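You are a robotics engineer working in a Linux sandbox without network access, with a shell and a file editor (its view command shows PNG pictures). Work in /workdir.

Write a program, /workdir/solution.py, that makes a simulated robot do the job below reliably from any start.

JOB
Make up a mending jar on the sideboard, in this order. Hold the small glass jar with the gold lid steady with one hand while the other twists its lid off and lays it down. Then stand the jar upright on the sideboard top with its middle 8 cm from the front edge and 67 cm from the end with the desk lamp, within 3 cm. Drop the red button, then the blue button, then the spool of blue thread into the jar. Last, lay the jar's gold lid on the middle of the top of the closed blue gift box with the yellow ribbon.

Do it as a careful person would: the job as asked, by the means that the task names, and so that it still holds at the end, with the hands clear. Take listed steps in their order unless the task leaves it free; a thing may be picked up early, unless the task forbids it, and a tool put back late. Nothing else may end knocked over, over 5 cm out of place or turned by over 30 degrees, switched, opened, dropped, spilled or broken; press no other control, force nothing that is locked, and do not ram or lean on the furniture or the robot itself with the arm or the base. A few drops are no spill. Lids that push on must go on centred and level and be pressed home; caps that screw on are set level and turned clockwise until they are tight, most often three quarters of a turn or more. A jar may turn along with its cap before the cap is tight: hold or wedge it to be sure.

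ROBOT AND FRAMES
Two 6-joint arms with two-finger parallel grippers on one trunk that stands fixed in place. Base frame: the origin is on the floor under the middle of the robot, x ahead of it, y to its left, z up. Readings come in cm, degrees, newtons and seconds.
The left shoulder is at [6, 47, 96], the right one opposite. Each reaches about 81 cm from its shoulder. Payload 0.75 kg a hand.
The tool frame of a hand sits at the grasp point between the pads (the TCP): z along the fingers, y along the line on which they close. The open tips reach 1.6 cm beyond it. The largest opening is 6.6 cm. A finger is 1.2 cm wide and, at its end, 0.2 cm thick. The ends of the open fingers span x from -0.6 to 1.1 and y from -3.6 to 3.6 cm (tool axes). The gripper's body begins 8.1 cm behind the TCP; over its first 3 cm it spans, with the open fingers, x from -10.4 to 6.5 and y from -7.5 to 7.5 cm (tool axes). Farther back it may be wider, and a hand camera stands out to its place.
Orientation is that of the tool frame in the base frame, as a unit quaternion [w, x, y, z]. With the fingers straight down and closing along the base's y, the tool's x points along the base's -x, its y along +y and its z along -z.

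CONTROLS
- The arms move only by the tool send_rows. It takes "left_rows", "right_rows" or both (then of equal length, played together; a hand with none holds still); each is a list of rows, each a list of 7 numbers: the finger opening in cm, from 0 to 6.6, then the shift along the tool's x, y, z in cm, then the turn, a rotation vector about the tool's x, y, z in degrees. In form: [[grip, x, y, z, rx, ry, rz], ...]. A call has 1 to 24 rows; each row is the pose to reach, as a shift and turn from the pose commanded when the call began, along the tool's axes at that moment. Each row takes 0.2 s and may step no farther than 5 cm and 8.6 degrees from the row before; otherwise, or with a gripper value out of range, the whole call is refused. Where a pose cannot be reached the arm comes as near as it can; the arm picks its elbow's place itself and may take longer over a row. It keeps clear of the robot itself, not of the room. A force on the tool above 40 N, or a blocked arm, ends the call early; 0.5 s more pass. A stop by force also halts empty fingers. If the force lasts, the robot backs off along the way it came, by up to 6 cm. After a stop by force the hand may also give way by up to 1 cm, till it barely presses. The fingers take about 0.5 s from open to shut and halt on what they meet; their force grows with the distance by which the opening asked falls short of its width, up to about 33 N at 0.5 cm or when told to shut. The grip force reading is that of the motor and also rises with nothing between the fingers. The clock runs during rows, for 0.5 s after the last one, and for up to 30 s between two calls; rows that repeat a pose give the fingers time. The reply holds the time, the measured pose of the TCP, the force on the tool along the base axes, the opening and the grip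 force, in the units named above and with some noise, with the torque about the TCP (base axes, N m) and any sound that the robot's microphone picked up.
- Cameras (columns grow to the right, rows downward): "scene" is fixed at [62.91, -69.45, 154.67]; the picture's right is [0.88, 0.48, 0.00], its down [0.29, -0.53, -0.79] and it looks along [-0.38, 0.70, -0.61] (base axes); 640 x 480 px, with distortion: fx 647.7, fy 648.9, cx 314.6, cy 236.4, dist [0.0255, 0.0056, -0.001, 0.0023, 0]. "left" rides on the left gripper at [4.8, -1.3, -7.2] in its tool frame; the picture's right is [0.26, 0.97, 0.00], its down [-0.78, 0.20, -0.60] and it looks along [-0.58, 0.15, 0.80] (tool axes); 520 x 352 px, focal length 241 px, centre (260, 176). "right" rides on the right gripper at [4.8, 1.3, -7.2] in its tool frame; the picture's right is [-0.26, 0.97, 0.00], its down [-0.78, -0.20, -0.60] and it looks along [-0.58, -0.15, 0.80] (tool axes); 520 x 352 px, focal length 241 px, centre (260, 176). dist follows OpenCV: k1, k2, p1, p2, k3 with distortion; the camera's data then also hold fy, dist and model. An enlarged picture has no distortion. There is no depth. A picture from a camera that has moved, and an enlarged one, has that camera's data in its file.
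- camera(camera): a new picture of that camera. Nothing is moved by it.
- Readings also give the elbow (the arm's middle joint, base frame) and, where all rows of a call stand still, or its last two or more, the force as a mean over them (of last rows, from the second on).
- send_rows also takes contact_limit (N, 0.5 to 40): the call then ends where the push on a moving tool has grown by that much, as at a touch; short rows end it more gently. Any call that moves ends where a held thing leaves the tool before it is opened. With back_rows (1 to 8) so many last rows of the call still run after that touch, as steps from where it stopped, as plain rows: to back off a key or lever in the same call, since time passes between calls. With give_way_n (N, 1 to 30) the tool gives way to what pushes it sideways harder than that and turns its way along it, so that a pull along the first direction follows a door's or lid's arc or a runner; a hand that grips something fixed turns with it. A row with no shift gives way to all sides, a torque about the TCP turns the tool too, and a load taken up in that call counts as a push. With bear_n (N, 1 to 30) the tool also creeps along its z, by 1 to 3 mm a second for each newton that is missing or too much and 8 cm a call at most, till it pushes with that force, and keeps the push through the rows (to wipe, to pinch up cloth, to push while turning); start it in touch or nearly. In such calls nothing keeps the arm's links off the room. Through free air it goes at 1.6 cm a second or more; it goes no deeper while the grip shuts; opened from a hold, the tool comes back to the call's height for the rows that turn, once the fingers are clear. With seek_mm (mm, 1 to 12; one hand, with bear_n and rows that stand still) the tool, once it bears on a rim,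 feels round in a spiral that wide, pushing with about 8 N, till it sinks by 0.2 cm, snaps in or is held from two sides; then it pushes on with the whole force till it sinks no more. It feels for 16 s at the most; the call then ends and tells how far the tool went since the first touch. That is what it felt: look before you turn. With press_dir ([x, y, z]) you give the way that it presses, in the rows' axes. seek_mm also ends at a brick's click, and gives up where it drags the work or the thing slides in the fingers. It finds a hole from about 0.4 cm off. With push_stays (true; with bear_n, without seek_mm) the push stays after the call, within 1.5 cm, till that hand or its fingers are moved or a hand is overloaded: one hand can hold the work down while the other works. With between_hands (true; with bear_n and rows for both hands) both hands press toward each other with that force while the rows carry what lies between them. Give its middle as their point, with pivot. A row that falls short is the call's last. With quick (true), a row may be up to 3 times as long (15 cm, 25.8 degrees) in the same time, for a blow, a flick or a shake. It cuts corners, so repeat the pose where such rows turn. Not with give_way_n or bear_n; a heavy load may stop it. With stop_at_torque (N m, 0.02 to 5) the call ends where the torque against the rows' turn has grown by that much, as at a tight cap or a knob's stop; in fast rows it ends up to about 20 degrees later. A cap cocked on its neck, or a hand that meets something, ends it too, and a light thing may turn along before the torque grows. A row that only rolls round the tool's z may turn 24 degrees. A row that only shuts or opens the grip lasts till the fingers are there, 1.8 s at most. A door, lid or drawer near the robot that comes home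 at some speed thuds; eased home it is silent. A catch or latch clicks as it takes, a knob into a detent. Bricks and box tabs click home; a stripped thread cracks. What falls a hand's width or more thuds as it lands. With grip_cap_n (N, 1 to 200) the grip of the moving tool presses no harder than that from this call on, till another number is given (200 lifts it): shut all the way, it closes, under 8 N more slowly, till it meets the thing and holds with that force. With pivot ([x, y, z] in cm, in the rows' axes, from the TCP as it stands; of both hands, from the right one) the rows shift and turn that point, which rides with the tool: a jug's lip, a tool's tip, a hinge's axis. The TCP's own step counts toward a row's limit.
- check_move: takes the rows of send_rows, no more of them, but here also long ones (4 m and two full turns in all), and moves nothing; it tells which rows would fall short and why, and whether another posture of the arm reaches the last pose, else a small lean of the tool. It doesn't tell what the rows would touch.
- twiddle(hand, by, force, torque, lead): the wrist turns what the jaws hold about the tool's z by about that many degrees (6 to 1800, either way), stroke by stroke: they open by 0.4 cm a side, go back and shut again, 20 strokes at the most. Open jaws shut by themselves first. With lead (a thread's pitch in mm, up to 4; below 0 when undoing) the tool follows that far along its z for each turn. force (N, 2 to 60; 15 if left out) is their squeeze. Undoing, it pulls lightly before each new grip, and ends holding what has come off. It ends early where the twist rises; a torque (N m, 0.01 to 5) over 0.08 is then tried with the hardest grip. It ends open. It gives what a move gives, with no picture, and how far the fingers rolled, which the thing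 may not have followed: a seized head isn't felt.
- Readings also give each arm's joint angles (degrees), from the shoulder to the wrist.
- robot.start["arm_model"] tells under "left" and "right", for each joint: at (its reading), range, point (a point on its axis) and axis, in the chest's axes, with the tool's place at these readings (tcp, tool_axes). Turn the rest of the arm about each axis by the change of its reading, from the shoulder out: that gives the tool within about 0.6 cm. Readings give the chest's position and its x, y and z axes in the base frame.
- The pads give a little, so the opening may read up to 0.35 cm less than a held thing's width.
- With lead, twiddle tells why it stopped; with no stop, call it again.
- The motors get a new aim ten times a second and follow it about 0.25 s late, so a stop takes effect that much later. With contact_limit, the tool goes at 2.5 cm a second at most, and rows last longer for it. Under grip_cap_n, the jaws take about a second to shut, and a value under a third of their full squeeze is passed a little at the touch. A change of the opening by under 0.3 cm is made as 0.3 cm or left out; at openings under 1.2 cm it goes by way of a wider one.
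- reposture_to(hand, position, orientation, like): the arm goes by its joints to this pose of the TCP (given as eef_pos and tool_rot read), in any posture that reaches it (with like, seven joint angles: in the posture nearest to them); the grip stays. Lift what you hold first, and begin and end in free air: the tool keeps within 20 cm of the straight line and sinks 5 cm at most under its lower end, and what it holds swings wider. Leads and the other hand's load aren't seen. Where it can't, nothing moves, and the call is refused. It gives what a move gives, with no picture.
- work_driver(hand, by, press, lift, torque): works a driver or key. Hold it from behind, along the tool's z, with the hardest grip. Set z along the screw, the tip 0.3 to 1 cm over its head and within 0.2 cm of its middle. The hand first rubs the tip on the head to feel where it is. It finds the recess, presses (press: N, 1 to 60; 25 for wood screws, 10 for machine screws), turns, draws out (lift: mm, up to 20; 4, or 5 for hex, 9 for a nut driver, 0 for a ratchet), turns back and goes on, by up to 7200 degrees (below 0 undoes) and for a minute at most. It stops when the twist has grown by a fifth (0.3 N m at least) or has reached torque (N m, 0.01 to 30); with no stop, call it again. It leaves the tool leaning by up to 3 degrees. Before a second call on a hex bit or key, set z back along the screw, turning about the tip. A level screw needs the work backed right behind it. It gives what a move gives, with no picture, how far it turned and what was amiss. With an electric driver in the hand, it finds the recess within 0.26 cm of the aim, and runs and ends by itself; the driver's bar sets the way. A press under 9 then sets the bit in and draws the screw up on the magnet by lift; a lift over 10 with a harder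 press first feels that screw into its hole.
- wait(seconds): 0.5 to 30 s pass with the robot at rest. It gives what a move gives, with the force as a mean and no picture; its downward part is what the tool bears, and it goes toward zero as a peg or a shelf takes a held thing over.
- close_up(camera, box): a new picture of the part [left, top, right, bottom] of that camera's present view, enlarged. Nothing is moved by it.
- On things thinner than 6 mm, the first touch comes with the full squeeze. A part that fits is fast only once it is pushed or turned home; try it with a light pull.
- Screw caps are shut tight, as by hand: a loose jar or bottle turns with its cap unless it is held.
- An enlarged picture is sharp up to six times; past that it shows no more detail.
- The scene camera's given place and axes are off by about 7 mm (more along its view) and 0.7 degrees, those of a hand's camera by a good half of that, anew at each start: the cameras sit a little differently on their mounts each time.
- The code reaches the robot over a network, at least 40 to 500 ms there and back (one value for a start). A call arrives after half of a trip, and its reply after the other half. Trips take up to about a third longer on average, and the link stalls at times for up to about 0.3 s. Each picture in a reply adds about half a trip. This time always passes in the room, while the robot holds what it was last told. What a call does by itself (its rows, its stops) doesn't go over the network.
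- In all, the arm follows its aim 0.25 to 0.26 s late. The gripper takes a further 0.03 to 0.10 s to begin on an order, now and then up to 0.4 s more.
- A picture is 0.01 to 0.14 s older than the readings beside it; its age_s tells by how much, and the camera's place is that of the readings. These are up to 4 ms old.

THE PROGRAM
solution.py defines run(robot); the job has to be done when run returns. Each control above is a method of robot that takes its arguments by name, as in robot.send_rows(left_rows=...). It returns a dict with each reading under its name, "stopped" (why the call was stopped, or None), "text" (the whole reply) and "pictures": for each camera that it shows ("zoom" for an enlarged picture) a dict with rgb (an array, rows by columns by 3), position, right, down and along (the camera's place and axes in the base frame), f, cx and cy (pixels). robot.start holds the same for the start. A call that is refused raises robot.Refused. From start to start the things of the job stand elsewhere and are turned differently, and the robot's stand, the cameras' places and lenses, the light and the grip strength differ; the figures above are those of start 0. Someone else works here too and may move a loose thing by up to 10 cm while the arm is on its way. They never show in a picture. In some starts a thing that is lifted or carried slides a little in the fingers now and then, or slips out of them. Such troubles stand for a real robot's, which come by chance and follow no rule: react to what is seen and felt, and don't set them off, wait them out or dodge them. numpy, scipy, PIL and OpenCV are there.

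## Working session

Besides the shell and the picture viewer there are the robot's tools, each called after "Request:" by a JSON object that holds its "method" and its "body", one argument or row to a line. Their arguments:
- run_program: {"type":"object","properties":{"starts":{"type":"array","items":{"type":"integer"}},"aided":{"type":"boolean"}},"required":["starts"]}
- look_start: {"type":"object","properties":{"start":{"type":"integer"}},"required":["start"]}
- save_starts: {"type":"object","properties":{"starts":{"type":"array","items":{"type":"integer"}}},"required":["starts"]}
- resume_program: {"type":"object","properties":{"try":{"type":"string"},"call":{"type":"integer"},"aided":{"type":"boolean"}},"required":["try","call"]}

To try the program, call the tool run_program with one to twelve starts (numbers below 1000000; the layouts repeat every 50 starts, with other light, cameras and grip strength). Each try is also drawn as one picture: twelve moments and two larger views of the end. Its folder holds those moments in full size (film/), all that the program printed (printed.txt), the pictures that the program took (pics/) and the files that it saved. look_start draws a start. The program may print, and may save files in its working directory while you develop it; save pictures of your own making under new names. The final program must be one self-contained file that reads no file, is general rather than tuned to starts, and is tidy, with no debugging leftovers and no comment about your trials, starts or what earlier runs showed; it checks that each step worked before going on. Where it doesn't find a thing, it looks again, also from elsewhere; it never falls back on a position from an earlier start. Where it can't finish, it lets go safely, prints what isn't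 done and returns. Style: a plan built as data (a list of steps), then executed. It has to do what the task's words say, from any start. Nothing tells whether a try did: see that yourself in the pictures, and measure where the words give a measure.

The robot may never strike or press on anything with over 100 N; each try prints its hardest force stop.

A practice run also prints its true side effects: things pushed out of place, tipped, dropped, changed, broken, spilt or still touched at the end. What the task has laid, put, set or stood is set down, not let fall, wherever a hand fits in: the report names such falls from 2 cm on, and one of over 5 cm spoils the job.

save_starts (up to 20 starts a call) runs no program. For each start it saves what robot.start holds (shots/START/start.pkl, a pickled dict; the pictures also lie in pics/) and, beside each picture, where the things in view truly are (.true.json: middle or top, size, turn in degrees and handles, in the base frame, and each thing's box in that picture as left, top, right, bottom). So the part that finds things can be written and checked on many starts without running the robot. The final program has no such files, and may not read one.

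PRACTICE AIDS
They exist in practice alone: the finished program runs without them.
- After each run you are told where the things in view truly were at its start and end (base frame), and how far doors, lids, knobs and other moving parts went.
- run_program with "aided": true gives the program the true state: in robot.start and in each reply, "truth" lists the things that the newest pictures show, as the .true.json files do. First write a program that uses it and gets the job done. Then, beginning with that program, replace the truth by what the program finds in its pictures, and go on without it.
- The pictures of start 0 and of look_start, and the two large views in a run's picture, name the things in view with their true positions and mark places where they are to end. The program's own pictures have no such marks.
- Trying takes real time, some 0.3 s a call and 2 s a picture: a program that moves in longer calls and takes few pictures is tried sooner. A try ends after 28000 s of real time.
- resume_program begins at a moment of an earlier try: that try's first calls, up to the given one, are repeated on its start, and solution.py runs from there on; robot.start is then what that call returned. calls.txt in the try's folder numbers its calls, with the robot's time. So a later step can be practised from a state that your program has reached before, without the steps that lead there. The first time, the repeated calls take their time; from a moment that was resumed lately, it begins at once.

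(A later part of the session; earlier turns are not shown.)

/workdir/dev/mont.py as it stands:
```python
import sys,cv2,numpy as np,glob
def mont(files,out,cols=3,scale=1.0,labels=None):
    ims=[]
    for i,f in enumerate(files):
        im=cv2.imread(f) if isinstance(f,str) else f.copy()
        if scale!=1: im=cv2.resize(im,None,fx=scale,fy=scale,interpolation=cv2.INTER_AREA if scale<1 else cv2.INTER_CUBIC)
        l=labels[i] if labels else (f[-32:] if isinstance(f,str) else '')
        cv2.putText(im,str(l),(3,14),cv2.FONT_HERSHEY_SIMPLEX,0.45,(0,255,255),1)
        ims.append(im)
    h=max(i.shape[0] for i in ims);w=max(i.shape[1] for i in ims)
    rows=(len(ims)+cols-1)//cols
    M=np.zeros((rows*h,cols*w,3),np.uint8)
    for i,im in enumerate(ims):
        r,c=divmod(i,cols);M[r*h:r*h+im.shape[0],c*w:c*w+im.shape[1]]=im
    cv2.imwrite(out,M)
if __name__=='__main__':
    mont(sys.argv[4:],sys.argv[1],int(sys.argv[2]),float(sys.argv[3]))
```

View /workdir/dev/injar.png

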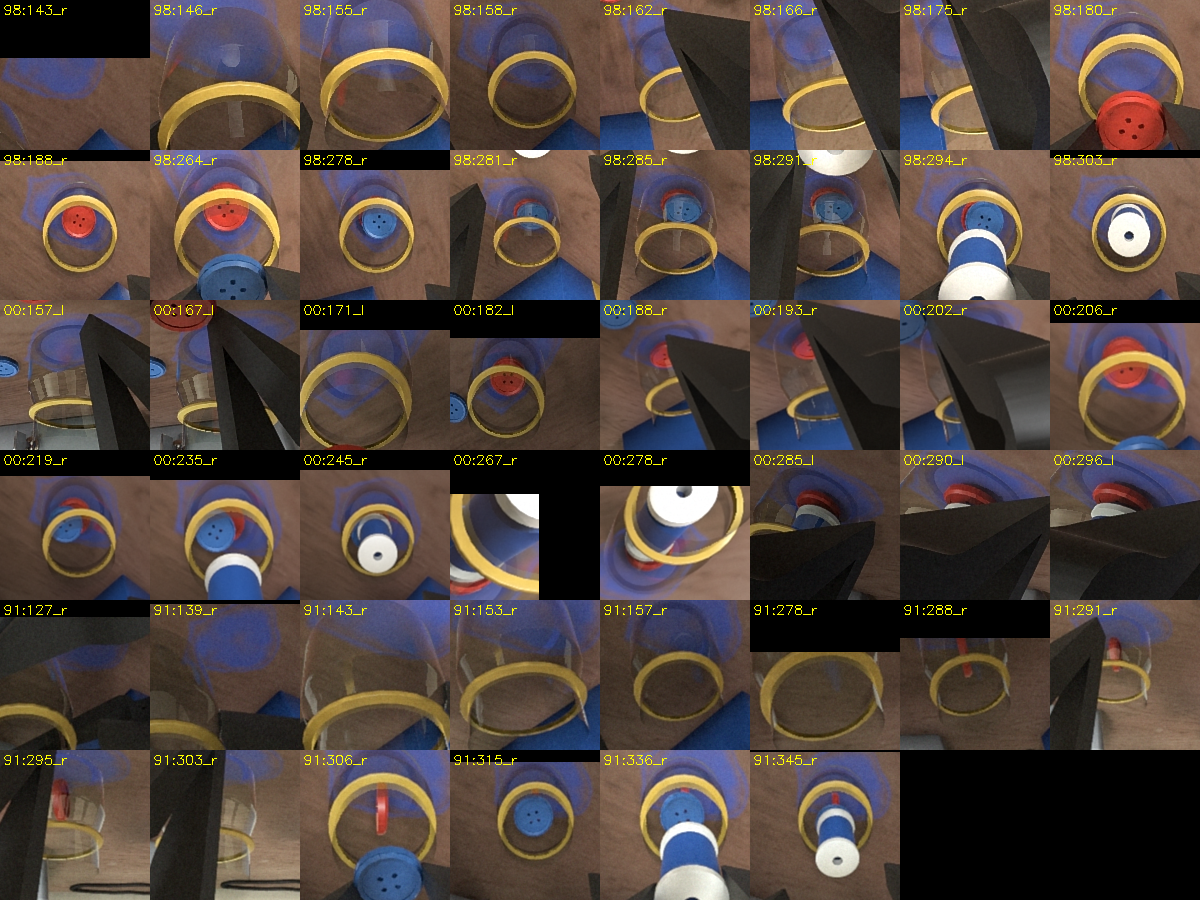

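View /workdir/runs/070_start791/film.png

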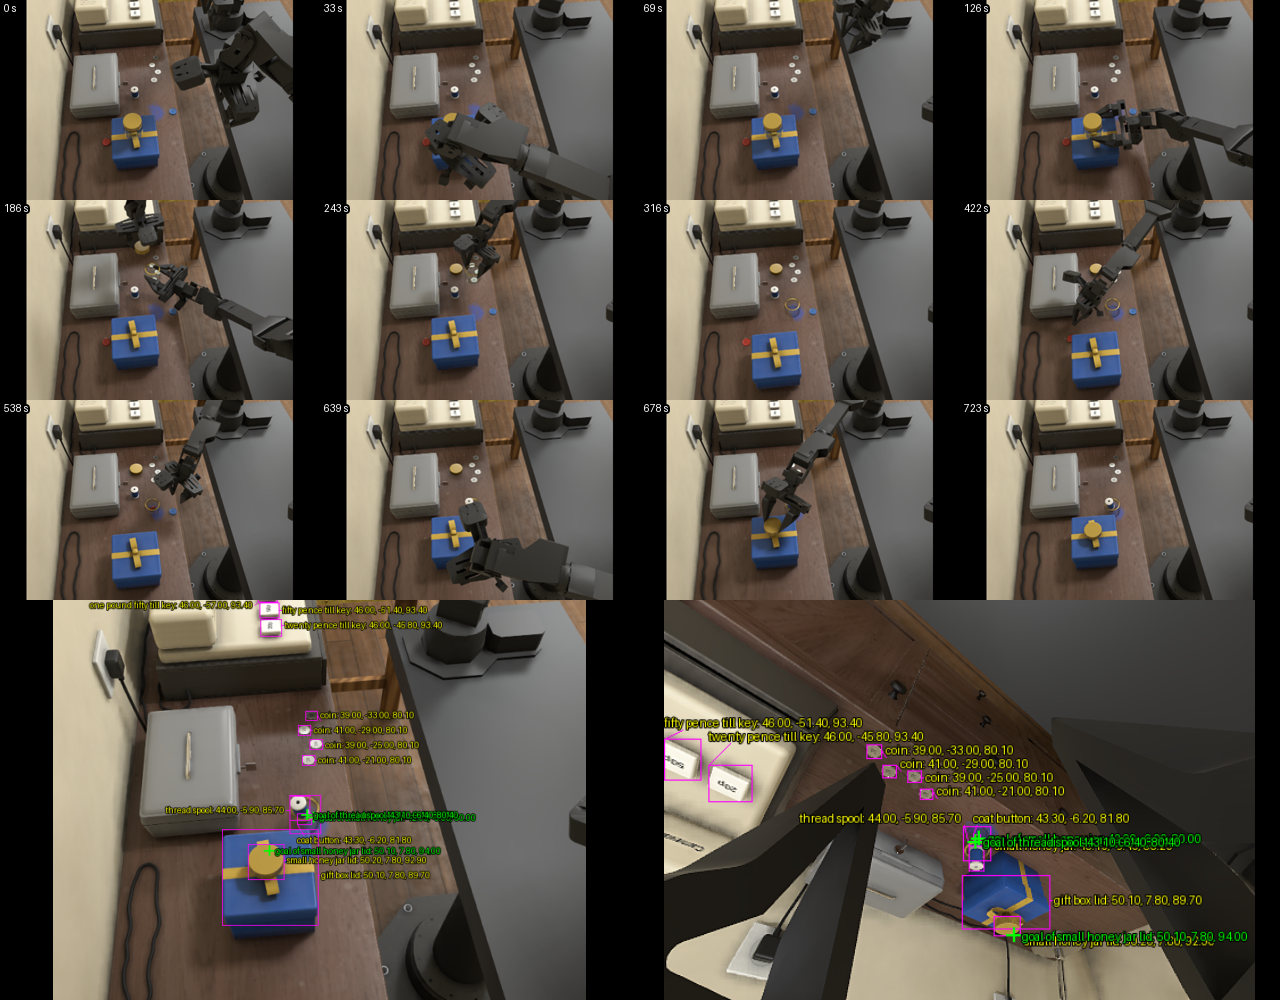

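```bash
cd /workdir; wc -l solution.py; grep -n "^def \|^class \|^    def " solution.py; cat runs/070_start791/calls.txt | sed -n 150,300p | cut -c1-140
```

```text
2138 solution.py
39:class Trouble(Exception):
43:class Bump(Trouble):
49:def turn(vector):
54:def turn_of(matrix):
59:def about_y(angle):
63:def about_z(angle):
67:def pose_of(position=(0, 0, 0), axes=np.eye(3)):
73:def inverse(pose):
77:def carry(pose, points):
82:def shifted(pose, shift):
86:def backed(pose, distance):
91:def gap(one, other):
97:def pointing(heading, lean, roll=0):
102:def norm(vectors):
106:def ramp(values, middle, width):
111:def ring(radius, z, count=36):
116:def disc(radius, low, high, bevel=0.06):
122:def block(low, high, bevel=0.0):
129:def grid(xs, ys, z):
134:def nudge(six):
139:def moved(pose, six, frame=None):
146:def spun(pose, angle):
151:def adjust(unknowns, misfits, tolerance):
161:    def weighed(x):
173:def finger(opening, side, margin=0.0):
181:class Arm:
191:    def __init__(self, robot, side, on_slip):
219:    def forward(self, joints):
227:    def stretch(self, poses):
231:    def solve(self, pose):
249:    def posture(self, pose, spare=(4, 3, 4, 8, 8, 8)):
256:    def strain(self, pose, near=None):
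267:    def headroom(self, joints):
276:    def from_bumps(self, pose):
280:    def covers(self, place):
284:    def drawn_in(self, pose, stretch=56.0):
290:    def heading_to(self, point):
293:    def read(self, reply):
302:    def true_joints(self):
306:    def pose(self):
310:    def camera(self):
314:    def follow(self, path):
333:    def back_off(self, aims):
340:    def send(self, aims):
360:    def check_load(self):
373:    def reachable(self, poses):
377:    def line(self, start, target, step):
392:    def arc(self, start, end, step=3.0):
401:    def move(self, target, step=1.5):
408:    def settle(self, target, step=1.5, within=0.12):
417:    def touch_down(self, target):
427:    def roll(self, angle, rise):
432:    def nod(self, depth):
437:    def wipe(self, shift, press=1.7):
452:    def set_grip(self, opening):
458:    def rest(self):
470:def camera_pose(picture):
475:def sample(image, pixels):
483:class FixedCamera:
484:    def __init__(self):
489:class View:
492:    def __init__(self, picture, owner):
507:    def tool(self):
511:    def pose(self):
514:    def project(self, points, camera=None):
518:    def scale(self, point):
523:    def smooth(self):
527:    def colours(self):
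557:    def clear(self, hiders=()):
569:def balance(views):
580:def find_edges(image, member, pixels, normals, reach):
595:def find_mount(views):
615:    def in_picture(pixels, margin):
626:    def misfit():
640:class Shape:
650:    def middle(self):
654:def button_shape(colour, face):
659:def lid_shape(low, high):
687:def likeness(view, shape, places, axes, hiders):
715:def search(views, shape, middle, reach, hiders=(), axes=np.eye(3)):
729:class Outline:
737:    def misfit(self, pose, camera=None):
741:    def support(self, pose):
746:def silhouette(view, parts, pose):
767:def trace(view, shape, pose, reach, hiders=()):
777:def fit(views, shape, pose, leeway, reach=0.6, hiders=(), frame=None):
785:    def misfits():
800:class Solid:
807:    def distance(self, points):
817:    def skin(self, spacing):
843:def solids_of(name, pose):
850:def body_solids(arm, pose):
858:def finger_slices(opening):
868:def hand_solids(arm):
875:def load_solids(arm, pose):
880:def hand_points(arm, *openings):
887:def clearance(poses, points, solids):
913:def roughly_calibrate(views, things):
937:def finely_calibrate(views, things, finger_misfits):
945:    def misfits():
959:def top_view(views, frame, xs, ys, image_of, hiders=()):
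970:def find_border(views, frame, xs, ys, yaws):
991:def find_corner(views, inside):
1002:def bare_map(views, corner, hiders):
1010:def find_footprint(places, bare, depth, width, sides):
1025:class Workplace:
1028:    def __init__(self, robot):
1038:    def arms(self):
1041:    def lose(self, name, place):
1045:    def look(self, owner):
1051:    def standing(self, but=None):
1058:    def ways(self, arm, target):
1083:    def room_along(self, arm, poses):
1092:    def lift(self, arm, start):
1102:    def travel(self, arm, target):
1123:    def park(self, arm):
1129:    def view_of(self, arm, spot, swing, lean, roll, height=SURVEY_HEIGHT):
1141:    def hiders(self, name):
1150:    def map_known_things(self):
1156:    def look_round(self):
1176:    def find_things(self, views, middle):
1198:    def map_top(self, views):
1227:def upright(pose):
1231:def rests(name):
1242:def share_in_sight(view, name, pose):
1247:def right_way_round(views, jar):
1251:    def light(pose):
1262:class Watch(Workplace):
1265:    def holder(self, name):
1269:    def free_arms(self):
1272:    def where(self, name):
1281:    def refit(self, views, name, pose):
1287:    def spot(self, view, name):
1298:    def observe(self, view, name):
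1311:    def notice_moves(self, *views):
1321:    def check_grasp(self, view):
1336:    def clings(self, view, name):
1343:    def glances(self, place):
1353:    def hunt(self, name):
1375:    def recognise(self, views, name, middle):
1410:class Grip:
1418:    def poses(self, thing, lean, step):
1446:class Stance:
1456:    def merit(self):
1459:    def out(self, distance):
1463:def room_of(stance):
1467:def stances_at(arm, options, openings, solids, near=None, least_room=LEAST_ROOM):
1478:def best_stance(stances, solids):
1497:def slipperiness(pose):
1502:def levelled(arm, goal):
1508:class Hands(Watch):
1513:    def obstacles(self, name):
1522:    def plan_grasp(self, name, goals, arms, start=None, grip=None, foreseen=()):
1539:    def plan_release(self, arm, goals, opening):
1545:    def free_spots(self, name, keep_off, spacing=1.0):
1562:    def plan_touch(self, name, shift=0 * UP):
1586:    def can_slide(self, name, shift):
1591:    def share_dragged(self, stance, name, shift):
1601:    def way_off(self, arm, pose, name):
1607:    def drag(self, name, stance, shift):
1621:    def plan_push(self, length):
1646:    def push_box(self, stance, length):
1667:    def close_in(self, stance, name):
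1691:    def pick(self, stance, name):
1719:    def let_go(self, arm, opening, way_out):
1732:    def hover(self, arm, goals, opening, height):
1743:    def set_down(self, arm, goals):
1764:class Job(Hands):
1771:    def jar_spot(self):
1775:    def bow(self):
1778:    def twisting_pose(self, jar):
1784:    def stations(self):
1796:    def survey(self):
1804:    def stands_at(self, name, place, tolerance):
1809:    def over_jar(self, name, jar):
1813:    def plan_ahead(self, name, goals, arms, start=None):
1818:    def free_small_things(self):
1829:    def fetch(self, name, goals, arms=None):
1843:    def make_handier(self, name, goals, arms, stance):
1853:    def handy_spots(self, name, goals, arms, spots):
1860:    def plan_slide(self, name, goals, room):
1881:    def make_way(self, name, goals):
1898:    def relay(self, name, goals, arms, direct_cost):
1912:    def jar_sits_well(self):
1917:    def hold_jar(self):
1938:    def twist_lid_off(self):
1964:    def try_lid(self):
1973:    def spare_spots(self, name, arms):
1978:    def put_aside(self, name):
1982:    def lay_lid_down(self):
1994:    def stand_jar(self):
2011:    def shows_in_jar(self, view, name):
2019:    def lies_in_jar(self, name, *views):
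2024:    def drop_in_jar(self, name):
2032:    def release_over_jar(self, name):
2051:    def push_box_back(self):
2061:    def lay_lid_on_box(self):
2068:    def withdraw(self):
2077:    def take_stock(self):
2089:    def give_up(self):
2121:def execute(job, plan):
2137:def run(robot):
150 353.2 s wait
151 353.5 s camera
152 354.1 s camera
153 356.3 s send_rows
154 357.3 s send_rows
155 358.4 s send_rows
156 359.8 s wait
157 360.2 s camera
158 362.5 s send_rows
159 363.5 s send_rows
160 364.8 s send_rows
161 366.1 s send_rows
162 367.2 s send_rows
163 368.3 s send_rows
164 369.9 s send_rows
165 371.0 s send_rows
166 372.6 s send_rows
167 374.1 s send_rows
168 376.8 s send_rows
169 378.0 s send_rows
170 379.5 s send_rows
171 381.0 s send_rows
172 382.5 s send_rows
173 383.9 s wait
174 384.2 s camera
175 386.1 s send_rows
176 387.5 s wait
177 387.9 s camera
178 419.5 s send_rows
179 420.9 s wait
180 421.3 s camera
181 421.9 s camera
182 424.5 s send_rows
183 425.5 s send_rows
184 426.9 s wait
185 427.3 s camera
186 429.6 s send_rows
187 430.6 s send_rows
188 432.1 s send_rows
189 433.4 s send_rows
190 434.6 s send_rows
191 436.1 s send_rows
192 438.4 s send_rows
193 439.9 s send_rows
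194 441.4 s send_rows
195 442.8 s send_rows
196 444.3 s send_rows
197 445.6 s wait
198 446.0 s camera
199 447.9 s send_rows
200 449.3 s wait
201 449.7 s camera
202 459.7 s send_rows
203 461.1 s wait
204 461.4 s camera
205 462.0 s camera
206 464.0 s send_rows
207 465.1 s send_rows
208 466.4 s wait
209 466.8 s camera
210 468.5 s send_rows
211 470.1 s send_rows
212 471.4 s send_rows
213 472.5 s send_rows
214 474.0 s send_rows
215 475.6 s send_rows
216 476.9 s send_rows
217 478.4 s send_rows
218 479.9 s send_rows
219 481.4 s send_rows
220 482.7 s wait
221 483.1 s camera
222 485.1 s send_rows
223 486.4 s wait
224 486.8 s camera
225 491.9 s send_rows
226 492.9 s send_rows
227 494.3 s wait
228 494.7 s camera
229 495.3 s camera
230 497.5 s send_rows
231 498.9 s wait
232 499.2 s camera
233 500.9 s send_rows
234 502.4 s send_rows
235 503.5 s send_rows
236 505.0 s send_rows
237 506.7 s send_rows
238 508.0 s send_rows
239 509.4 s wait
240 509.7 s camera
241 515.1 s send_rows
242 516.3 s send_rows
243 517.4 s send_rows
244 518.8 s wait
245 519.1 s camera
246 520.7 s send_rows
247 521.8 s send_rows
248 523.0 s send_rows
249 524.1 s send_rows
250 525.6 s send_rows
251 527.0 s send_rows
252 528.7 s send_rows
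253 530.1 s wait
254 530.5 s camera
255 535.2 s send_rows
256 536.5 s wait
257 536.9 s camera
258 537.5 s camera
259 539.7 s send_rows
260 541.0 s wait
261 541.4 s camera
262 543.1 s send_rows
263 544.2 s send_rows
264 545.6 s send_rows
265 546.7 s send_rows
266 548.2 s send_rows
267 549.7 s send_rows
268 551.1 s wait
269 551.5 s camera
270 554.7 s send_rows
271 556.1 s wait
272 556.5 s camera
273 558.0 s send_rows
274 559.1 s send_rows
275 560.2 s send_rows
276 561.6 s send_rows
277 563.1 s send_rows
278 564.8 s send_rows
279 566.2 s wait
280 566.5 s camera
281 571.4 s send_rows
282 572.7 s wait
283 573.1 s camera
284 573.7 s camera
285 575.7 s send_rows
286 577.1 s wait
287 577.5 s camera
288 579.4 s send_rows
289 580.5 s send_rows
290 581.6 s send_rows
291 582.6 s send_rows
292 583.7 s send_rows
293 585.2 s send_rows
294 586.7 s send_rows
295 587.8 s send_rows
296 589.2 s wait
297 589.6 s camera
298 593.6 s send_rows
299 594.7 s send_rows
300 596.1 s wait
```

```bash
cd /workdir; ls runs/070_start791/pics/*.png | sed -n '1,200p' | xargs -n1 basename | tr '\n' ' '; sed -n 1225,1262p solution.py; sed -n 1405,1445p solution.py; sed -n 1686,1762p solution.py; sed -n 1804,1842p solution.py; sed -n 2008,2138p solution.py
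```

```text
000_left.png 000_right.png 000_scene.png 007_scene.png 011_left.png 016_left.png 022_left.png 026_left.png 030_left.png 034_left.png 039_right.png 043_right.png 047_right.png 051_right.png 054_right.png 062_left.png 063_scene.png 067_left.png 074_left.png 079_left.png 085_right.png 086_scene.png 089_right.png 101_right.png 106_right.png 107_scene.png 116_right.png 119_right.png 123_right.png 124_scene.png 127_right.png 139_right.png 143_right.png 144_scene.png 153_right.png 157_right.png 168_left.png 171_left.png 172_scene.png 180_right.png 181_scene.png 186_right.png 204_right.png 207_right.png 211_right.png 212_scene.png 216_right.png 230_right.png 233_right.png 236_right.png 237_scene.png 241_right.png 253_right.png 257_right.png 261_right.png 262_scene.png 265_right.png 273_right.png 278_right.png 288_right.png 291_right.png 292_scene.png 295_right.png 303_right.png 306_right.png 315_right.png 318_right.png 319_scene.png 322_right.png 332_right.png 336_right.png 345_right.png 354_left.png 358_left.png 359_scene.png 365_right.png 366_scene.png 370_right.png 375_right.png 379_right.png 380_scene.png 392_right.png 395_right.png 400_left.png 401_scene.png 405_left.png 408_scene.png 

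def upright(pose):
    return pose[2, 2] > 0.95


def rests(name):
    """The poses in which a thing can come to rest, each with the height of what it rests on."""
    radius, height = CYLINDERS.get(name, (np.inf, 0))
    poses = [(np.eye(4), TOP_Z + level) for level in (0, CASH_H, GIFT_H, BOW_H)]
    if height > radius or name in BUTTONS:
        lying = pose_of((-SHAPES[name].middle[2], 0, radius), about_y(90))
        poses += [(pose_of(axes=about_z(yaw)) @ lying, level)
                  for yaw in range(0, 360, 15) for level in (TOP_Z, TOP_Z + GIFT_H)]
    return poses


def share_in_sight(view, name, pose):
    """How much of a thing's outline would lie in a picture and clear of the fingers."""
    return sample(view.clear(), silhouette(view, SHAPES[name].parts, pose)[1]).mean()


def right_way_round(views, jar):
    """The pose of a lying closed jar, end for end if the dark gap under its lid is on the other side."""
    band = np.concatenate([ring(LID_R, COLLAR_Z + rise) for rise in (0.3, 0.45)])

    def light(pose):
        total = 0.0
        for view in views:
            camera = carry(inverse(pose), view.pose[:3, 3])
            facing = band[band[:, :2] @ camera[:2] > 0.6 * LID_R * norm(camera[:2])]
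            total += sample(view.smooth[..., 0], view.project(carry(pose, facing))).mean()
        return total

    return min(jar, jar @ pose_of(2 * SHAPES["closed jar"].middle, about_y(180)), key=light)


class Watch(Workplace):


# ---------------------------------------------------------------- handling things

@dataclass
class Grip:
    """How a thing is taken: between which heights over its foot, and how the hand may stand."""
    low: float
    high: float
    width: float
    openings: tuple
    leans: tuple = tuple(range(-56, 57, 4))

    def poses(self, thing, lean, step):
        """Tool poses all round a thing, `step` degrees apart, with the pads' middle on its axis."""
        axes = pointing(0, lean)
        pad = PAD @ axes.T
        lowest = pad[:, 2].min()
        x, y, _ = pad[pad[:, 2] < lowest + self.high - self.low].mean(0)
        tool = pose_of((-x, -y, self.low - lowest), axes)
        return [spun(thing, heading) @ tool for heading in range(0, 360, step)]


PAD = np.array([(TIP_X + side * (TIP_HALF + 0.28 * depth), 0, TIP_Z - depth)
                for depth in np.linspace(0, 2.2, 23) for side in np.linspace(-1, 1, 9)])
BUTTON_GRIP = Grip(0.0, BUTTON_H, 2 * BUTTON_R, (4.4, 3.6))
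GRIPS = {"red button": BUTTON_GRIP, "blue button": BUTTON_GRIP,
         "spool": Grip(2.9, SPOOL_H, 2 * SPOOL_R, (4.4, 3.6)),
         "lid": Grip(0.3, LID_H, 2 * LID_R, (OPEN, 6.0)),
         "jar": Grip(2.8, 4.2, 2 * JAR_R, (OPEN,)),
         "closed jar": Grip(2.8, 4.2, 2 * JAR_R, (OPEN,))}
STEADYING_GRIP = Grip(1.6, 4.2, 2 * JAR_R, (OPEN,), leans=(-85,))
ENOUGH_ROOM, TIGHT, LEAST_ROOM = 1.6, 0.4, 0.1
AWKWARD = 1.4  # a cost above which an easier way is looked for
FAR_LOOK, NEAR_LOOK = 7.0, 2.5
MOST_SLACK = 0.5
AJAR = 1.2  # an opening that frees a button stuck between the tips
PUSH_OPENING, RUN_UP = 4.0, 1.5  # of the fingers at a push, and how far off they begin


@dataclass
                arm.move(stance.out(FAR_LOOK))
                raise
            stance.pose = seen @ inverse(before) @ stance.pose
        return seen

    def pick(self, stance, name):
        """Take a thing from where it stands, or from the other hand; returns the hand that has it."""
        if stance is None:
            if self.slack == MOST_SLACK and name in self.things:
                self.lose(name, self.things[name][:3, 3])  # so that it is looked at anew
            self.slack = min(self.slack + 0.25, MOST_SLACK)
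            raise Trouble(f"no hand can get at the {name}")
        arm, giver, seen = stance.arm, self.holder(name), self.close_in(stance, name)
        if name in BUTTONS and upright(seen):
            arm.touch_down(stance.pose)
        else:
            arm.settle(stance.pose, 0.7)
        held_at = inverse(arm.pose) @ seen
        held_at[1, 3] = 0
        width = arm.set_grip(0)
        if not -0.6 < width - stance.openings[-1] < 0.3:
            self.let_go(arm, stance.openings[0], stance.way_out)
            raise Trouble(f"the fingers have missed the {name}")
        self.things.pop(name, None)
        arm.holds, arm.held_at, arm.held_width, self.slack = name, held_at, width, 0.0
        if giver:
            self.let_go(giver, OPEN, -giver.pose[:3, 2])
            self.park(giver)
        else:
            self.lift(arm, stance.pose)
        self.check_grasp(self.look(arm))
        return arm

    def let_go(self, arm, opening, way_out):
        """Open the fingers and draw the hand away, twisting it free of a thing that clings."""
        name, arm.holds = arm.holds, None
        arm.set_grip(opening)
        start = arm.pose
        for twist in (12, 24, 24, 24):
            arm.move(shifted(start, 2 * way_out), 0.7)
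            if name not in self.things or not self.clings(self.look(arm), name):
                break
            for angle in (0, twist, -twist, 0):
                arm.move(moved(start, (0, 0, 0, 0, 0, angle), self.things[name]), 0.7)
        arm.move(arm.drawn_in(shifted(start, FAR_LOOK * way_out), 58))

    def hover(self, arm, goals, opening, height):
        """Bring the held thing over the best of the goals; returns the stance and that goal's pose."""
        stance = self.plan_release(arm, goals, opening)
        if stance is None:
            raise Trouble(f"the {arm.side} hand cannot bring the {arm.holds} where it has to go")
        if not arm.other.holds:
            self.park(arm.other)
        self.travel(arm, shifted(stance.pose, height * UP))
        arm.settle(shifted(stance.pose, height * UP), within=0.4)
        return stance, stance.pose @ arm.held_at

    def set_down(self, arm, goals):
        """Set the held thing down at the best of the goals."""
        name = arm.holds
        opening = min(GRIPS[name].width + 1.2, OPEN)
        stance, goal = self.hover(arm, goals, opening, 2.0)
        view = self.look(arm)
        self.check_grasp(view)
        if moves := self.notice_moves(view):
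            raise Trouble(f"the {moves[0]} has been moved")
        arm.touch_down(levelled(arm, goal))
        self.things[name] = pose_of(np.r_[self.where(name)[:2, 3], goal[2, 3]])
        self.let_go(arm, opening, stance.way_out)
        self.observe(self.look(arm), name)


# ---------------------------------------------------------------- the job

JAR_FROM_FRONT, JAR_FROM_END, JAR_TOLERANCE = 8.0, 67.0, 3.0
STROKE, THREAD_RISE = 290, 0.5  # one twist of the wrist, and how far the lid rises in it

    def stands_at(self, name, place, tolerance):
        """Whether a thing stands upright on its own at a place."""
        pose = self.where(name)
        return not self.holder(name) and upright(pose) and norm(pose[:3, 3] - place) < tolerance

    def over_jar(self, name, jar):
        """The goal from which a thing is let into a jar."""
        return [(shifted(jar, UP * (JAR_H + 1.6 - GRIPS[name].low)), 0)]

    def plan_ahead(self, name, goals, arms, start=None):
        """The best stance from which to take a thing while the jar stands on its spot, or None."""
        jar = [] if "jar" in name else solids_of("jar", pose_of(self.jar_spot))
        return self.plan_grasp(name, goals, arms, start, foreseen=jar)

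    def free_small_things(self):
        """Move those of the small things that the jar would shut in once it stands on its spot."""
        for arm in self.arms:
            if arm.holds:
                self.put_aside(arm.holds)
        for name in SMALL_THINGS:
            goals = self.over_jar(name, pose_of(self.jar_spot))
            later = room_of(self.plan_ahead(name, goals, self.arms))
            if later < 1.5 * TIGHT and room_of(self.plan_grasp(name, goals, self.arms)) > later + TIGHT:
                self.relay(name, goals, self.arms, np.inf)

    def fetch(self, name, goals, arms=None):
        """Get a thing into a hand that can take it to a goal, by way of a handier spot if need be."""
        holder = self.holder(name)
        if holder in (arms or self.arms):
            if self.plan_release(holder, goals, GRIPS[name].openings[-1]):
                return holder
            self.put_aside(name)
        arms = arms or self.free_arms
        for moves_left in range(6, -1, -1):
            stance = self.plan_grasp(name, goals, arms)
            if not (moves_left and self.make_handier(name, goals, arms, stance)):
                break
        return self.pick(stance, name)

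        if not self.stands_at("jar", spot, JAR_TOLERANCE - 0.8):
            raise Trouble("the jar is not on its spot")

    def shows_in_jar(self, view, name):
        """Whether a picture shows a thing's colour where it would lie in the jar."""
        heights, least = ((3.5, 5.0), 0.06) if name == "spool" else ((0.7, 1.5), 0.015)  # it may be on edge
        points = np.concatenate([ring(radius, z) for radius in np.arange(0.3, 2.2, 0.3) for z in heights])
        pixels = view.project(carry(self.observe(view, "jar"), points))
        share = sample(view.colours[SHAPES[name].marks[0][0]], pixels).mean()
        return share > least

    def lies_in_jar(self, name, *views):
        """Whether a thing shows in the jar, in these pictures or in others taken from above."""
        views = chain(views, islice(self.glances(self.where("jar")[:3, 3]), 3))
        return any(self.shows_in_jar(view, name) for view in views)

    def drop_in_jar(self, name):
        if name not in self.astray or not self.lies_in_jar(name):
            arm = self.release_over_jar(name)
            if not self.lies_in_jar(name, self.look(arm)):
                raise Trouble(f"the {name} does not show in the jar")
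        self.stand_jar()
        del self.astray[name]

    def release_over_jar(self, name):
        """Hold a thing in the jar's mouth, as low as the fingers go, and let it go."""
        grip, before = GRIPS[name], self.where("jar")
        goals = self.over_jar(name, before)
        arm = self.fetch(name, goals)
        stance, _ = self.hover(arm, goals, grip.openings[-1], grip.low)
        view = self.look(arm)
        self.check_grasp(view)
        jar = self.observe(view, "jar")
        if gap(jar, before)[0] > 1.5:
            raise Trouble("the jar has been moved")
        target = levelled(arm, shifted(jar, UP * JAR_H))
        tips = carry(target, finger_slices(arm.width)[:, 0])[..., 2].min()
        arm.settle(shifted(target, 0.8 * UP), 0.7)
        arm.settle(shifted(target, UP * (jar[2, 3] + JAR_H + 0.4 - tips)), 0.7)
        self.lose(name, jar[:3, 3])
        self.let_go(arm, grip.openings[-1] + 0.4, stance.way_out)
        return arm

    def push_box_back(self):
        if self.box_home is None:
            return
        length = carry(inverse(self.where("gift box")), self.box_home[:3, 3])[1]
        if abs(length) > 1 and (stance := self.plan_push(length)):
            self.push_box(stance, length)
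        distance, angle = gap(self.where("gift box"), self.box_home)
        if distance > 4.6 or angle > 25:
            raise Trouble("the gift box is out of its place")

    def lay_lid_on_box(self):
        goal = self.bow
        if not self.stands_at("lid", goal[:3, 3], 1.2):
            self.set_down(self.fetch("lid", [(goal, 0)]), [(goal, 0)])
        if not self.stands_at("lid", goal[:3, 3], 1.2):
            raise Trouble("the lid is not on the middle of the box")

    def withdraw(self):
        """Draw the hands clear; what has been moved from its place meanwhile is put back."""
        self.stand_jar()
        self.lay_lid_on_box()
        for arm in self.arms:
            self.park(arm)
        if moves := self.notice_moves():
            raise Trouble(f"the {moves[0]} has been moved")

    def take_stock(self):
        """After a trouble, see what the hands hold and how; a lid may have fallen back onto its jar."""
        for arm in self.arms:
            if arm.holds:
                view = self.look(arm)
                if arm.holds == "jar" and "lid" in self.astray:
                    top = carry(self.where("jar"), ring(1.5, CLOSED_JAR_H))
                    if sample(view.colours["gold or glare"], view.project(top)).mean() > 0.7:
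                        arm.holds = "closed jar"
                        del self.astray["lid"]
                self.check_grasp(view)

    def give_up(self):
        """Set down what the hands still hold, put the gift box back and draw the hands clear."""
        for arm in (self.right, self.left) * 2:
            with suppress(Trouble, self.robot.Refused):
                if arm.holds:
                    box = self.where("gift box")
                    beside_bow = [(box @ pose_of((x, y, GIFT_H)), 3) for x, y in product((-4, 4), repeat=2)]
                    self.set_down(arm, self.spare_spots(arm.holds, [arm]) + beside_bow)
            with suppress(Trouble, self.robot.Refused):
                self.push_box_back()
            with suppress(Trouble, self.robot.Refused):
                if not arm.holds:
                    self.park(arm)


PLAN = [
    ("survey the sideboard", Job.survey, ()),
    ("see that the small things can be got at", Job.free_small_things, ()),
    ("hold the jar steady", Job.hold_jar, ()),
    ("twist its lid off", Job.twist_lid_off, ()),
    ("lay the lid down", Job.lay_lid_down, ()),
    ("stand the jar on its spot", Job.stand_jar, ()),
    ("drop the red button into the jar", Job.drop_in_jar, ("red button",)),
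    ("drop the blue button into the jar", Job.drop_in_jar, ("blue button",)),
    ("drop the spool into the jar", Job.drop_in_jar, ("spool",)),
    ("push the gift box back, if it had to make way", Job.push_box_back, ()),
    ("lay the lid on the gift box", Job.lay_lid_on_box, ()),
    ("draw the hands clear", Job.withdraw, ()),
]
ATTEMPTS = 9


def execute(job, plan):
    for done, (what, step, arguments) in enumerate(plan):
        for attempt in range(ATTEMPTS):
            try:
                if attempt:
                    job.take_stock()
                step(job, *arguments)
                break
            except (Trouble, job.robot.Refused) as trouble:
                print(f"{what}: {trouble}")
        else:
            job.give_up()
            print("Not done:", "; ".join(what for what, _, _ in plan[done:]))
            return


def run(robot):
    execute(Job(robot), PLAN)
```

```bash
cd /workdir; P=runs/070_start791/pics; python3 dev/mont.py dev/m.png 3 0.8 $P/186_right.png $P/204_right.png $P/230_right.png $P/253_right.png $P/257_right.png $P/265_right.png $P/273_right.png $P/278_right.png $P/288_right.png; sed -n 1495,1545p solution.py; sed -n 1560,1690p solution.py; sed -n 1843,1911p solution.py
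```

```text
def slipperiness(pose):
    """A cost for fingertips that bear on their slick corners rather than on their rubber."""
    return 8 * max(abs(pose[2, 0]) - 0.33, 0)


def levelled(arm, goal):
    """The tool pose that has the held thing upright at a goal, turned as it is now."""
    axes = (arm.pose @ arm.held_at)[:3, :3]
    return pose_of(goal[:3, 3], turn(np.degrees(np.cross(axes[:, 2], UP))) @ axes) @ inverse(arm.held_at)


class Hands(Watch):
    """Picking things up and putting them down. Goals are (pose of the thing, cost) pairs."""

    slack = 0.0  # how closely a hand may brush past things where nothing else gets at one

    def obstacles(self, name):
        """What a hand at a thing has to keep clear of; idle hands are got out of the way."""
        solids = [replace(solid, low=np.add(solid.low, self.slack), high=np.add(solid.high, -self.slack))
                  for solid in self.standing(but=name)]
        for arm in self.arms:
            if arm.holds not in (None, name):
                solids += hand_solids(arm) + load_solids(arm, arm.pose)
        return solids

    def plan_grasp(self, name, goals, arms, start=None, grip=None, foreseen=()):
        """The best stance from which to take a thing and bring it to one of the goals, or None."""
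        start, grip = self.where(name) if start is None else start, grip or GRIPS[name]
        there, giver = [*self.obstacles(name), *foreseen], self.holder(name)
        here = there + (hand_solids(giver) if giver else [])
        stances = []
        for arm, lean in product(arms, grip.leans):
            options = [(pose, cost) for goal, cost in goals for pose in grip.poses(goal, lean, 20)]
            ends = stances_at(arm, options, grip.openings[-1:], there)
            if ends:
                end = max(ends, key=lambda each: each.merit)
                onward = ENOUGH_ROOM - end.merit + 0.004 * abs(lean)
                for narrower, opening in enumerate(grip.openings):
                    options = [(pose, onward + 0.2 * narrower) for pose in grip.poses(start, lean, 5)]
                    stances += stances_at(arm, options, (opening, grip.width), here, arm.posture(end.pose))
        return best_stance(stances, here)

    def plan_release(self, arm, goals, opening):
        """The best stance that has the held thing at one of the goals, or None."""
        solids, tool = self.obstacles(arm.holds), inverse(arm.held_at)
        options = [(spun(goal, yaw) @ tool, cost) for goal, cost in goals for yaw in range(0, 360, 10)]
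        return best_stance(stances_at(arm, options, (opening,), solids, arm.true_joints), solids)

    def free_spots(self, name, keep_off, spacing=1.0):
        return spots

    def plan_touch(self, name, shift=0 * UP):
        """The best stance with the shut fingertips on a button that they are to shift, or None."""
        behind = -0.4 * shift / max(norm(shift), 1)  # the tips may slip
        solids, top = self.obstacles(name), self.where(name)[:3, 3] + BUTTON_H * UP + behind
        tips, chance = finger_slices(0)[:, 0].reshape(-1, 3), np.random.default_rng(0)

        def onto_button(pose):
            corners = carry(pose, tips)
            lowest = corners[corners[:, 2] < corners[:, 2].min() + 0.1]
            return shifted(pose, top - lowest.mean(0))

        poses = [pose_of(top, pointing(*posture))
                 for posture in product(range(0, 360, 12), range(5, 60, 10), range(0, 360, 20))]
        for spread in (1, 0.6, 0.3, 0.3, 0):
            poses, stances = [onto_button(pose) for pose in poses], []
            for arm in self.free_arms:
                options = [(pose, slipperiness(pose) + 0.3 * arm.strain(shifted(pose, shift)))
                           for pose in poses]
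                stances += stances_at(arm, options, (0,), solids, least_room=-3)
            poses = [moved(stance.pose, spread * change * np.array([0.4, 0.4, 0, 7, 7, 7]))
                     for stance in sorted(stances, key=lambda each: -each.merit)[:20]
                     for change in [0, *chance.normal(size=(24, 6))]]
        return best_stance(stances, solids)

    def can_slide(self, name, shift):
        """Whether a button has room all along a shift."""
        way = self.where(name)[:3, 3] + np.linspace(0.2, 1, 9)[:, None] * shift + BUTTON_H * UP
        return all(solid.distance(way).min() > BUTTON_R + 0.2 for solid in self.obstacles(name))

    def share_dragged(self, stance, name, shift):
        """For how much of a shift the hand on a button has room, and a way off at the end."""
        points, solids = hand_points(stance.arm, 0), self.obstacles(name)
        for share in (1, 0.7, 0.45, 0.25):
            poses = [shifted(stance.pose, part * share * shift) for part in np.linspace(0.2, 1, 9)]
            if (clearance(poses, points, solids).min() > min(stance.room, 1) - 0.2
                    and self.way_off(stance.arm, poses[-1], name) is not None):
                return share
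        return 0

    def way_off(self, arm, pose, name):
        """The direction in which the fingers can leave a dragged button from a pose, or None."""
        solids = self.obstacles(name)
        stance = best_stance(stances_at(arm, [(pose, 0)], (AJAR,), solids), solids)
        return stance and stance.way_out

    def drag(self, name, stance, shift):
        """Slide a button over the top under the shut fingertips."""
        arm, seen = stance.arm, self.close_in(stance, name)
        arm.touch_down(stance.pose)
        arm.wipe(shift)
        self.things[name] = shifted(seen, (arm.pose - stance.pose)[:3, 3] * [1, 1, 0])
        way_out = self.way_off(arm, arm.pose, name)
        way_out = stance.way_out if way_out is None else way_out
        held_at = inverse(arm.pose) @ self.things[name]
        arm.move(shifted(arm.pose, way_out), 0.5)
        arm.holds, arm.held_at = name, held_at  # it may cling to the tips
        self.let_go(arm, AJAR, way_out)
        self.observe(self.look(arm), name)

    def plan_push(self, length):
        """The best stance from which both fingertips push the gift box that far along its y, or None."""
        box, others = self.where("gift box"), self.obstacles("gift box")
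        way, own = np.sign(length) * box[:3, 1], solids_of("gift box", box)
        shifts = np.linspace(0, RUN_UP + abs(length), 8)[:, None] * way
        swept = np.concatenate([solid.skin(1.0) + shift for solid in own for shift in shifts])
        if min(solid.distance(swept).min() for solid in others) < LEAST_ROOM:
            return None
        heading, start = np.degrees(np.arctan2(way[1], way[0])), box[:3, 3] - (GIFT_BODY + RUN_UP) * way
        tips, stances = finger_slices(PUSH_OPENING)[:, 0].reshape(-1, 3), []
        for swing, lean, side, height in product(range(-50, 51, 10), range(30, 66, 5), (-1, 1), (3.5, 5)):
            along = pointing(heading + swing, lean)[:, 2]
            across = side * np.cross(along, way) / norm(np.cross(along, way))
            axes = np.column_stack([np.cross(across, along), across, along])
            ends = tips @ axes.T
            pose = pose_of(start + (height - ends[:, 2].mean()) * UP - np.max(ends @ way) * way, axes)
            pose = shifted(pose, -(ends.mean(0) @ box[:3, 0]) * box[:3, 0])
            poses = [shifted(pose, shift) for shift in shifts]
            for arm in self.free_arms:
                cost = arm.strain(poses[-1]) + 0.004 * abs(swing)
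                for stance in stances_at(arm, [(pose, cost)], (PUSH_OPENING,), own):
                    room = clearance(poses, hand_points(arm, PUSH_OPENING), others).min()
                    stances.append(replace(stance, room=min(stance.room, room)))
        return best_stance(stances, own + others)

    def push_box(self, stance, length):
        """Slide the gift box over the top before the fingertips, and see where it has got to."""
        arm, box = stance.arm, self.where("gift box")
        way = np.sign(length) * box[:3, 1]
        if not arm.other.holds:
            self.park(arm.other)
        arm.grip = PUSH_OPENING
        self.travel(arm, stance.out(FAR_LOOK))
        arm.settle(stance.pose, within=0.3)
        with suppress(Trouble):
            arm.move(shifted(stance.pose, (RUN_UP + abs(length)) * way), 0.4)
        box = shifted(box, max((arm.pose - stance.pose)[:3, 3] @ way - RUN_UP, 0) * way)
        self.things["gift box"] = box
        arm.move(stance.pose)
        arm.move(stance.out(FAR_LOOK))
        views = [*islice(self.glances(box[:3, 3]), 2), self.look(self.scene)]
        seen, _ = max((self.spot(view, "gift box") for view in views), key=lambda each: each[1])
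        self.things["gift box"], support = self.refit(views, "gift box", seen)
        if support < UNSURE:
            raise Trouble("the gift box does not show where it was pushed")

    def close_in(self, stance, name):
        """Bring the hand close to a thing, moving the stance to where its camera sees the thing."""
        arm, planned = stance.arm, self.where(name)
        if not arm.other.holds:
            self.park(arm.other)
        arm.grip = stance.openings[0]
        self.travel(arm, stance.out(FAR_LOOK))
        seen = planned
        for distance in (FAR_LOOK, NEAR_LOOK):
            arm.settle(stance.out(distance), within=0.12 * distance)
            view, before = self.look(arm), seen
            try:
                if distance == NEAR_LOOK or share_in_sight(view, name, seen) > 0.3:
                    seen = self.observe(view, name)
                if gap(seen, planned)[0] > 1.5:
                    raise Trouble(f"the {name} has been moved")
                if distance == FAR_LOOK and (moves := self.notice_moves(view)):
                    raise Trouble(f"the {moves[0]} has been moved")
            except Trouble:
                arm.move(stance.out(FAR_LOOK))
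                raise
            stance.pose = seen @ inverse(before) @ stance.pose
        return seen

    def make_handier(self, name, goals, arms, stance):
        """Move a thing, or what is in its way, if this stance at it is a poor one; tells whether it did."""
        if slide := self.plan_slide(name, goals, room_of(stance)):
            self.drag(name, *slide)
            return True
        cost = stance.cost if stance else np.inf
        if name in self.things and cost > AWKWARD and self.relay(name, goals, arms, cost):
            return True
        return not stance and name in SMALL_THINGS and self.slack == MOST_SLACK and self.make_way(name, goals)

    def handy_spots(self, name, goals, arms, spots):
        """Those of the spots from which one of these hands easily takes a thing to a goal."""
        for spot in spots:
            onward = self.plan_ahead(name, goals, arms, spot)
            if room_of(onward) > 2 * TIGHT and onward.cost < AWKWARD:
                yield spot

    def plan_slide(self, name, goals, room):
        """A stance and a shift that drag a button out of a place with so little room, or None."""
        if name not in BUTTONS or room >= TIGHT or not upright(self.where(name)):
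            return None
        stance, start = self.plan_touch(name), self.where(name)[:3, 3]
        if room_of(stance) <= room + TIGHT:
            return None
        spots = [spot for spot, _ in self.free_spots(name, self.jar_spot, 2)]
        shifts = sorted((spot[:3, 3] - start for spot in spots), key=norm)[:60]
        shifts = sorted((shift for shift in shifts if self.can_slide(name, shift)),
                        key=lambda shift: -self.share_dragged(stance, name, shift))[:35]
        spots = self.handy_spots(name, goals, self.free_arms, (pose_of(start + shift) for shift in shifts))
        for spot in islice(spots, 8):
            shift = spot[:3, 3] - start
            touches = filter(None, (self.plan_touch(name, shift), stance))
            share, touch = max(((self.share_dragged(touch, name, shift), touch) for touch in touches),
                               key=lambda each: each[0])
            if share:
                return touch, share * shift
        return None

    def make_way(self, name, goals):
        """Push the gift box aside, if that lets a hand get at a small thing and it can be pushed back."""
        box, ahead, options = self.where("gift box"), copy(self), []
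        ahead.slack = 0.0
        for length in (-4, 4, 6, 8, 10, 12):
            ahead.things = {**self.things, "gift box": box @ pose_of((0, length, 0))}
            if (push := self.plan_push(length)) and (back := ahead.plan_push(-length)):
                grasp = ahead.plan_grasp(name, goals, self.free_arms)
                stance, _ = ahead.plan_slide(name, goals, room_of(grasp)) or (grasp, None)
                if stance:
                    options.append((push.merit + back.merit + stance.merit, push, length))
        if options:
            _, push, length = max(options, key=lambda option: option[0])
            self.slack, self.box_home = 0.0, box if self.box_home is None else self.box_home
            self.push_box(push, length)
        return bool(options)

    def relay(self, name, goals, arms, direct_cost):
        """Move a thing to a spot from which one of these hands can take it to a goal."""
        start = self.where(name)[:3, 3]
        spots = [spot for spot, _ in self.free_spots(name, self.jar_spot, 3)
                 if any(arm.covers(spot[:3, 3]) for arm in arms)
                 and any(arm.covers(spot[:3, 3]) and arm.covers(start) for arm in self.free_arms)]
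        spots.sort(key=lambda spot: max(norm(spot[:3, 3] - arm.shoulder) for arm in self.arms))
        for spot in self.handy_spots(name, goals, arms, spots[:15]):
            stance = self.plan_grasp(name, [(spot, 0)], self.free_arms)
            if stance and stance.cost < direct_cost - 0.3:
                self.set_down(self.pick(stance, name), [(spot, 0)])
                return True
        return False
```

View /workdir/dev/m.png

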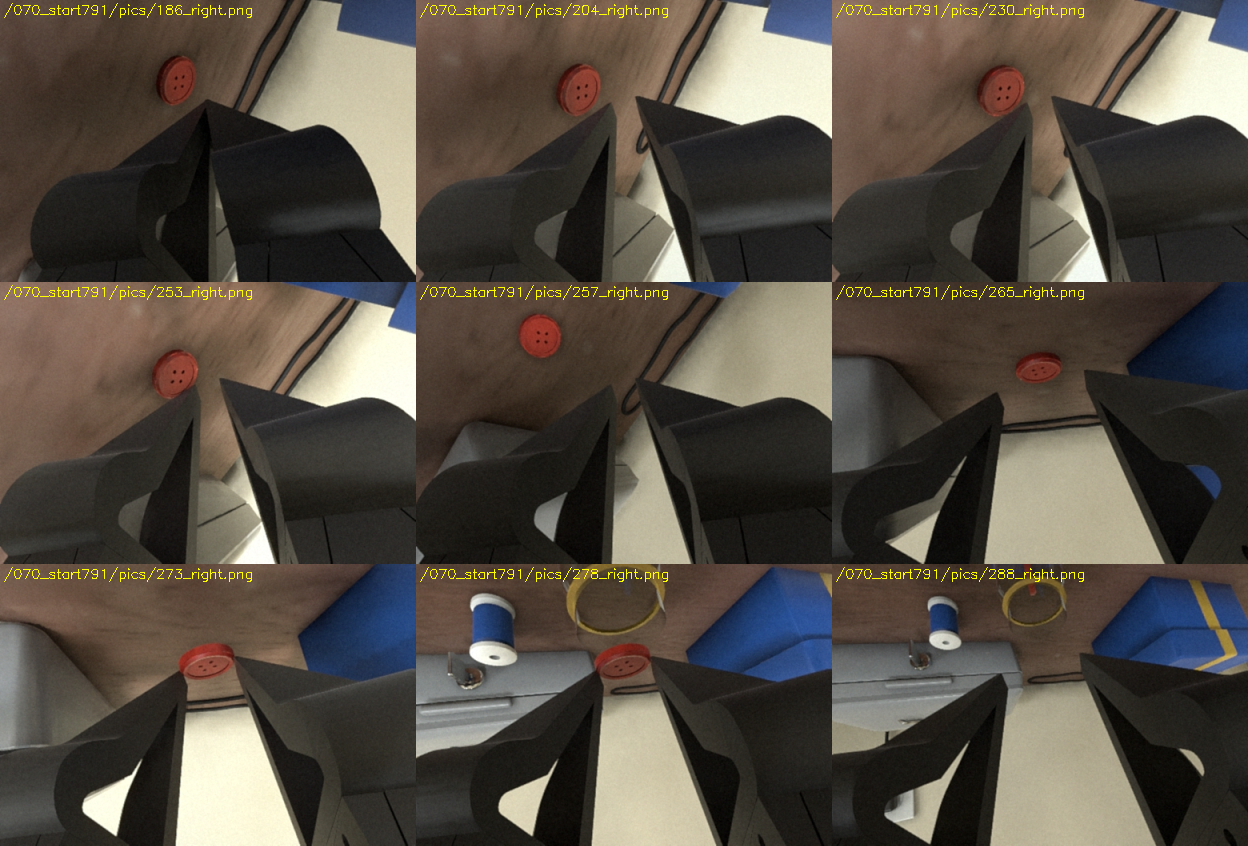

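```bash
cd /workdir; for d in runs/069_* runs/070_*; do cmp -s solution.py $d/solution.py && s=same || s=DIFFERENT; echo "== $d $s"; sort $d/printed.txt | uniq -c; done; grep -n "open(\|truth\|pickle\|import " solution.py
```

```text
== runs/069_start702 same
== runs/069_start707 same
== runs/069_start709 same
== runs/069_start714 same
== runs/069_start716 same
      1 drop the red button into the jar: the red button has slipped out of the fingers
      1 drop the red button into the jar: the right hand was stopped on its way
== runs/069_start719 same
== runs/069_start725 same
== runs/069_start728 same
      1 drop the red button into the jar: the red button has slipped out of the fingers
== runs/069_start733 same
== runs/069_start744 same
      1 drop the blue button into the jar: the blue button has been moved
== runs/069_start764 same
== runs/070_start700 same
== runs/070_start704 same
      1 hold the jar steady: the closed jar has slid in the fingers
== runs/070_start708 same
== runs/070_start711 same
== runs/070_start721 same
== runs/070_start723 same
== runs/070_start729 same
== runs/070_start732 same
== runs/070_start737 same
== runs/070_start791 same
      3 drop the red button into the jar: no hand can get at the red button
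      1 lay the lid on the gift box: the lid has been moved
      1 lay the lid on the gift box: the lid is not on the middle of the box
== runs/070_start798 same
      2 drop the blue button into the jar: no hand can get at the blue button
9:from contextlib import suppress
10:from copy import copy
11:from dataclasses import dataclass, replace
12:from functools import cached_property
13:from itertools import chain, islice, product, takewhile
15:import cv2
16:import numpy as np
17:from scipy.optimize import least_squares
18:from scipy.spatial.transform import Rotation
```

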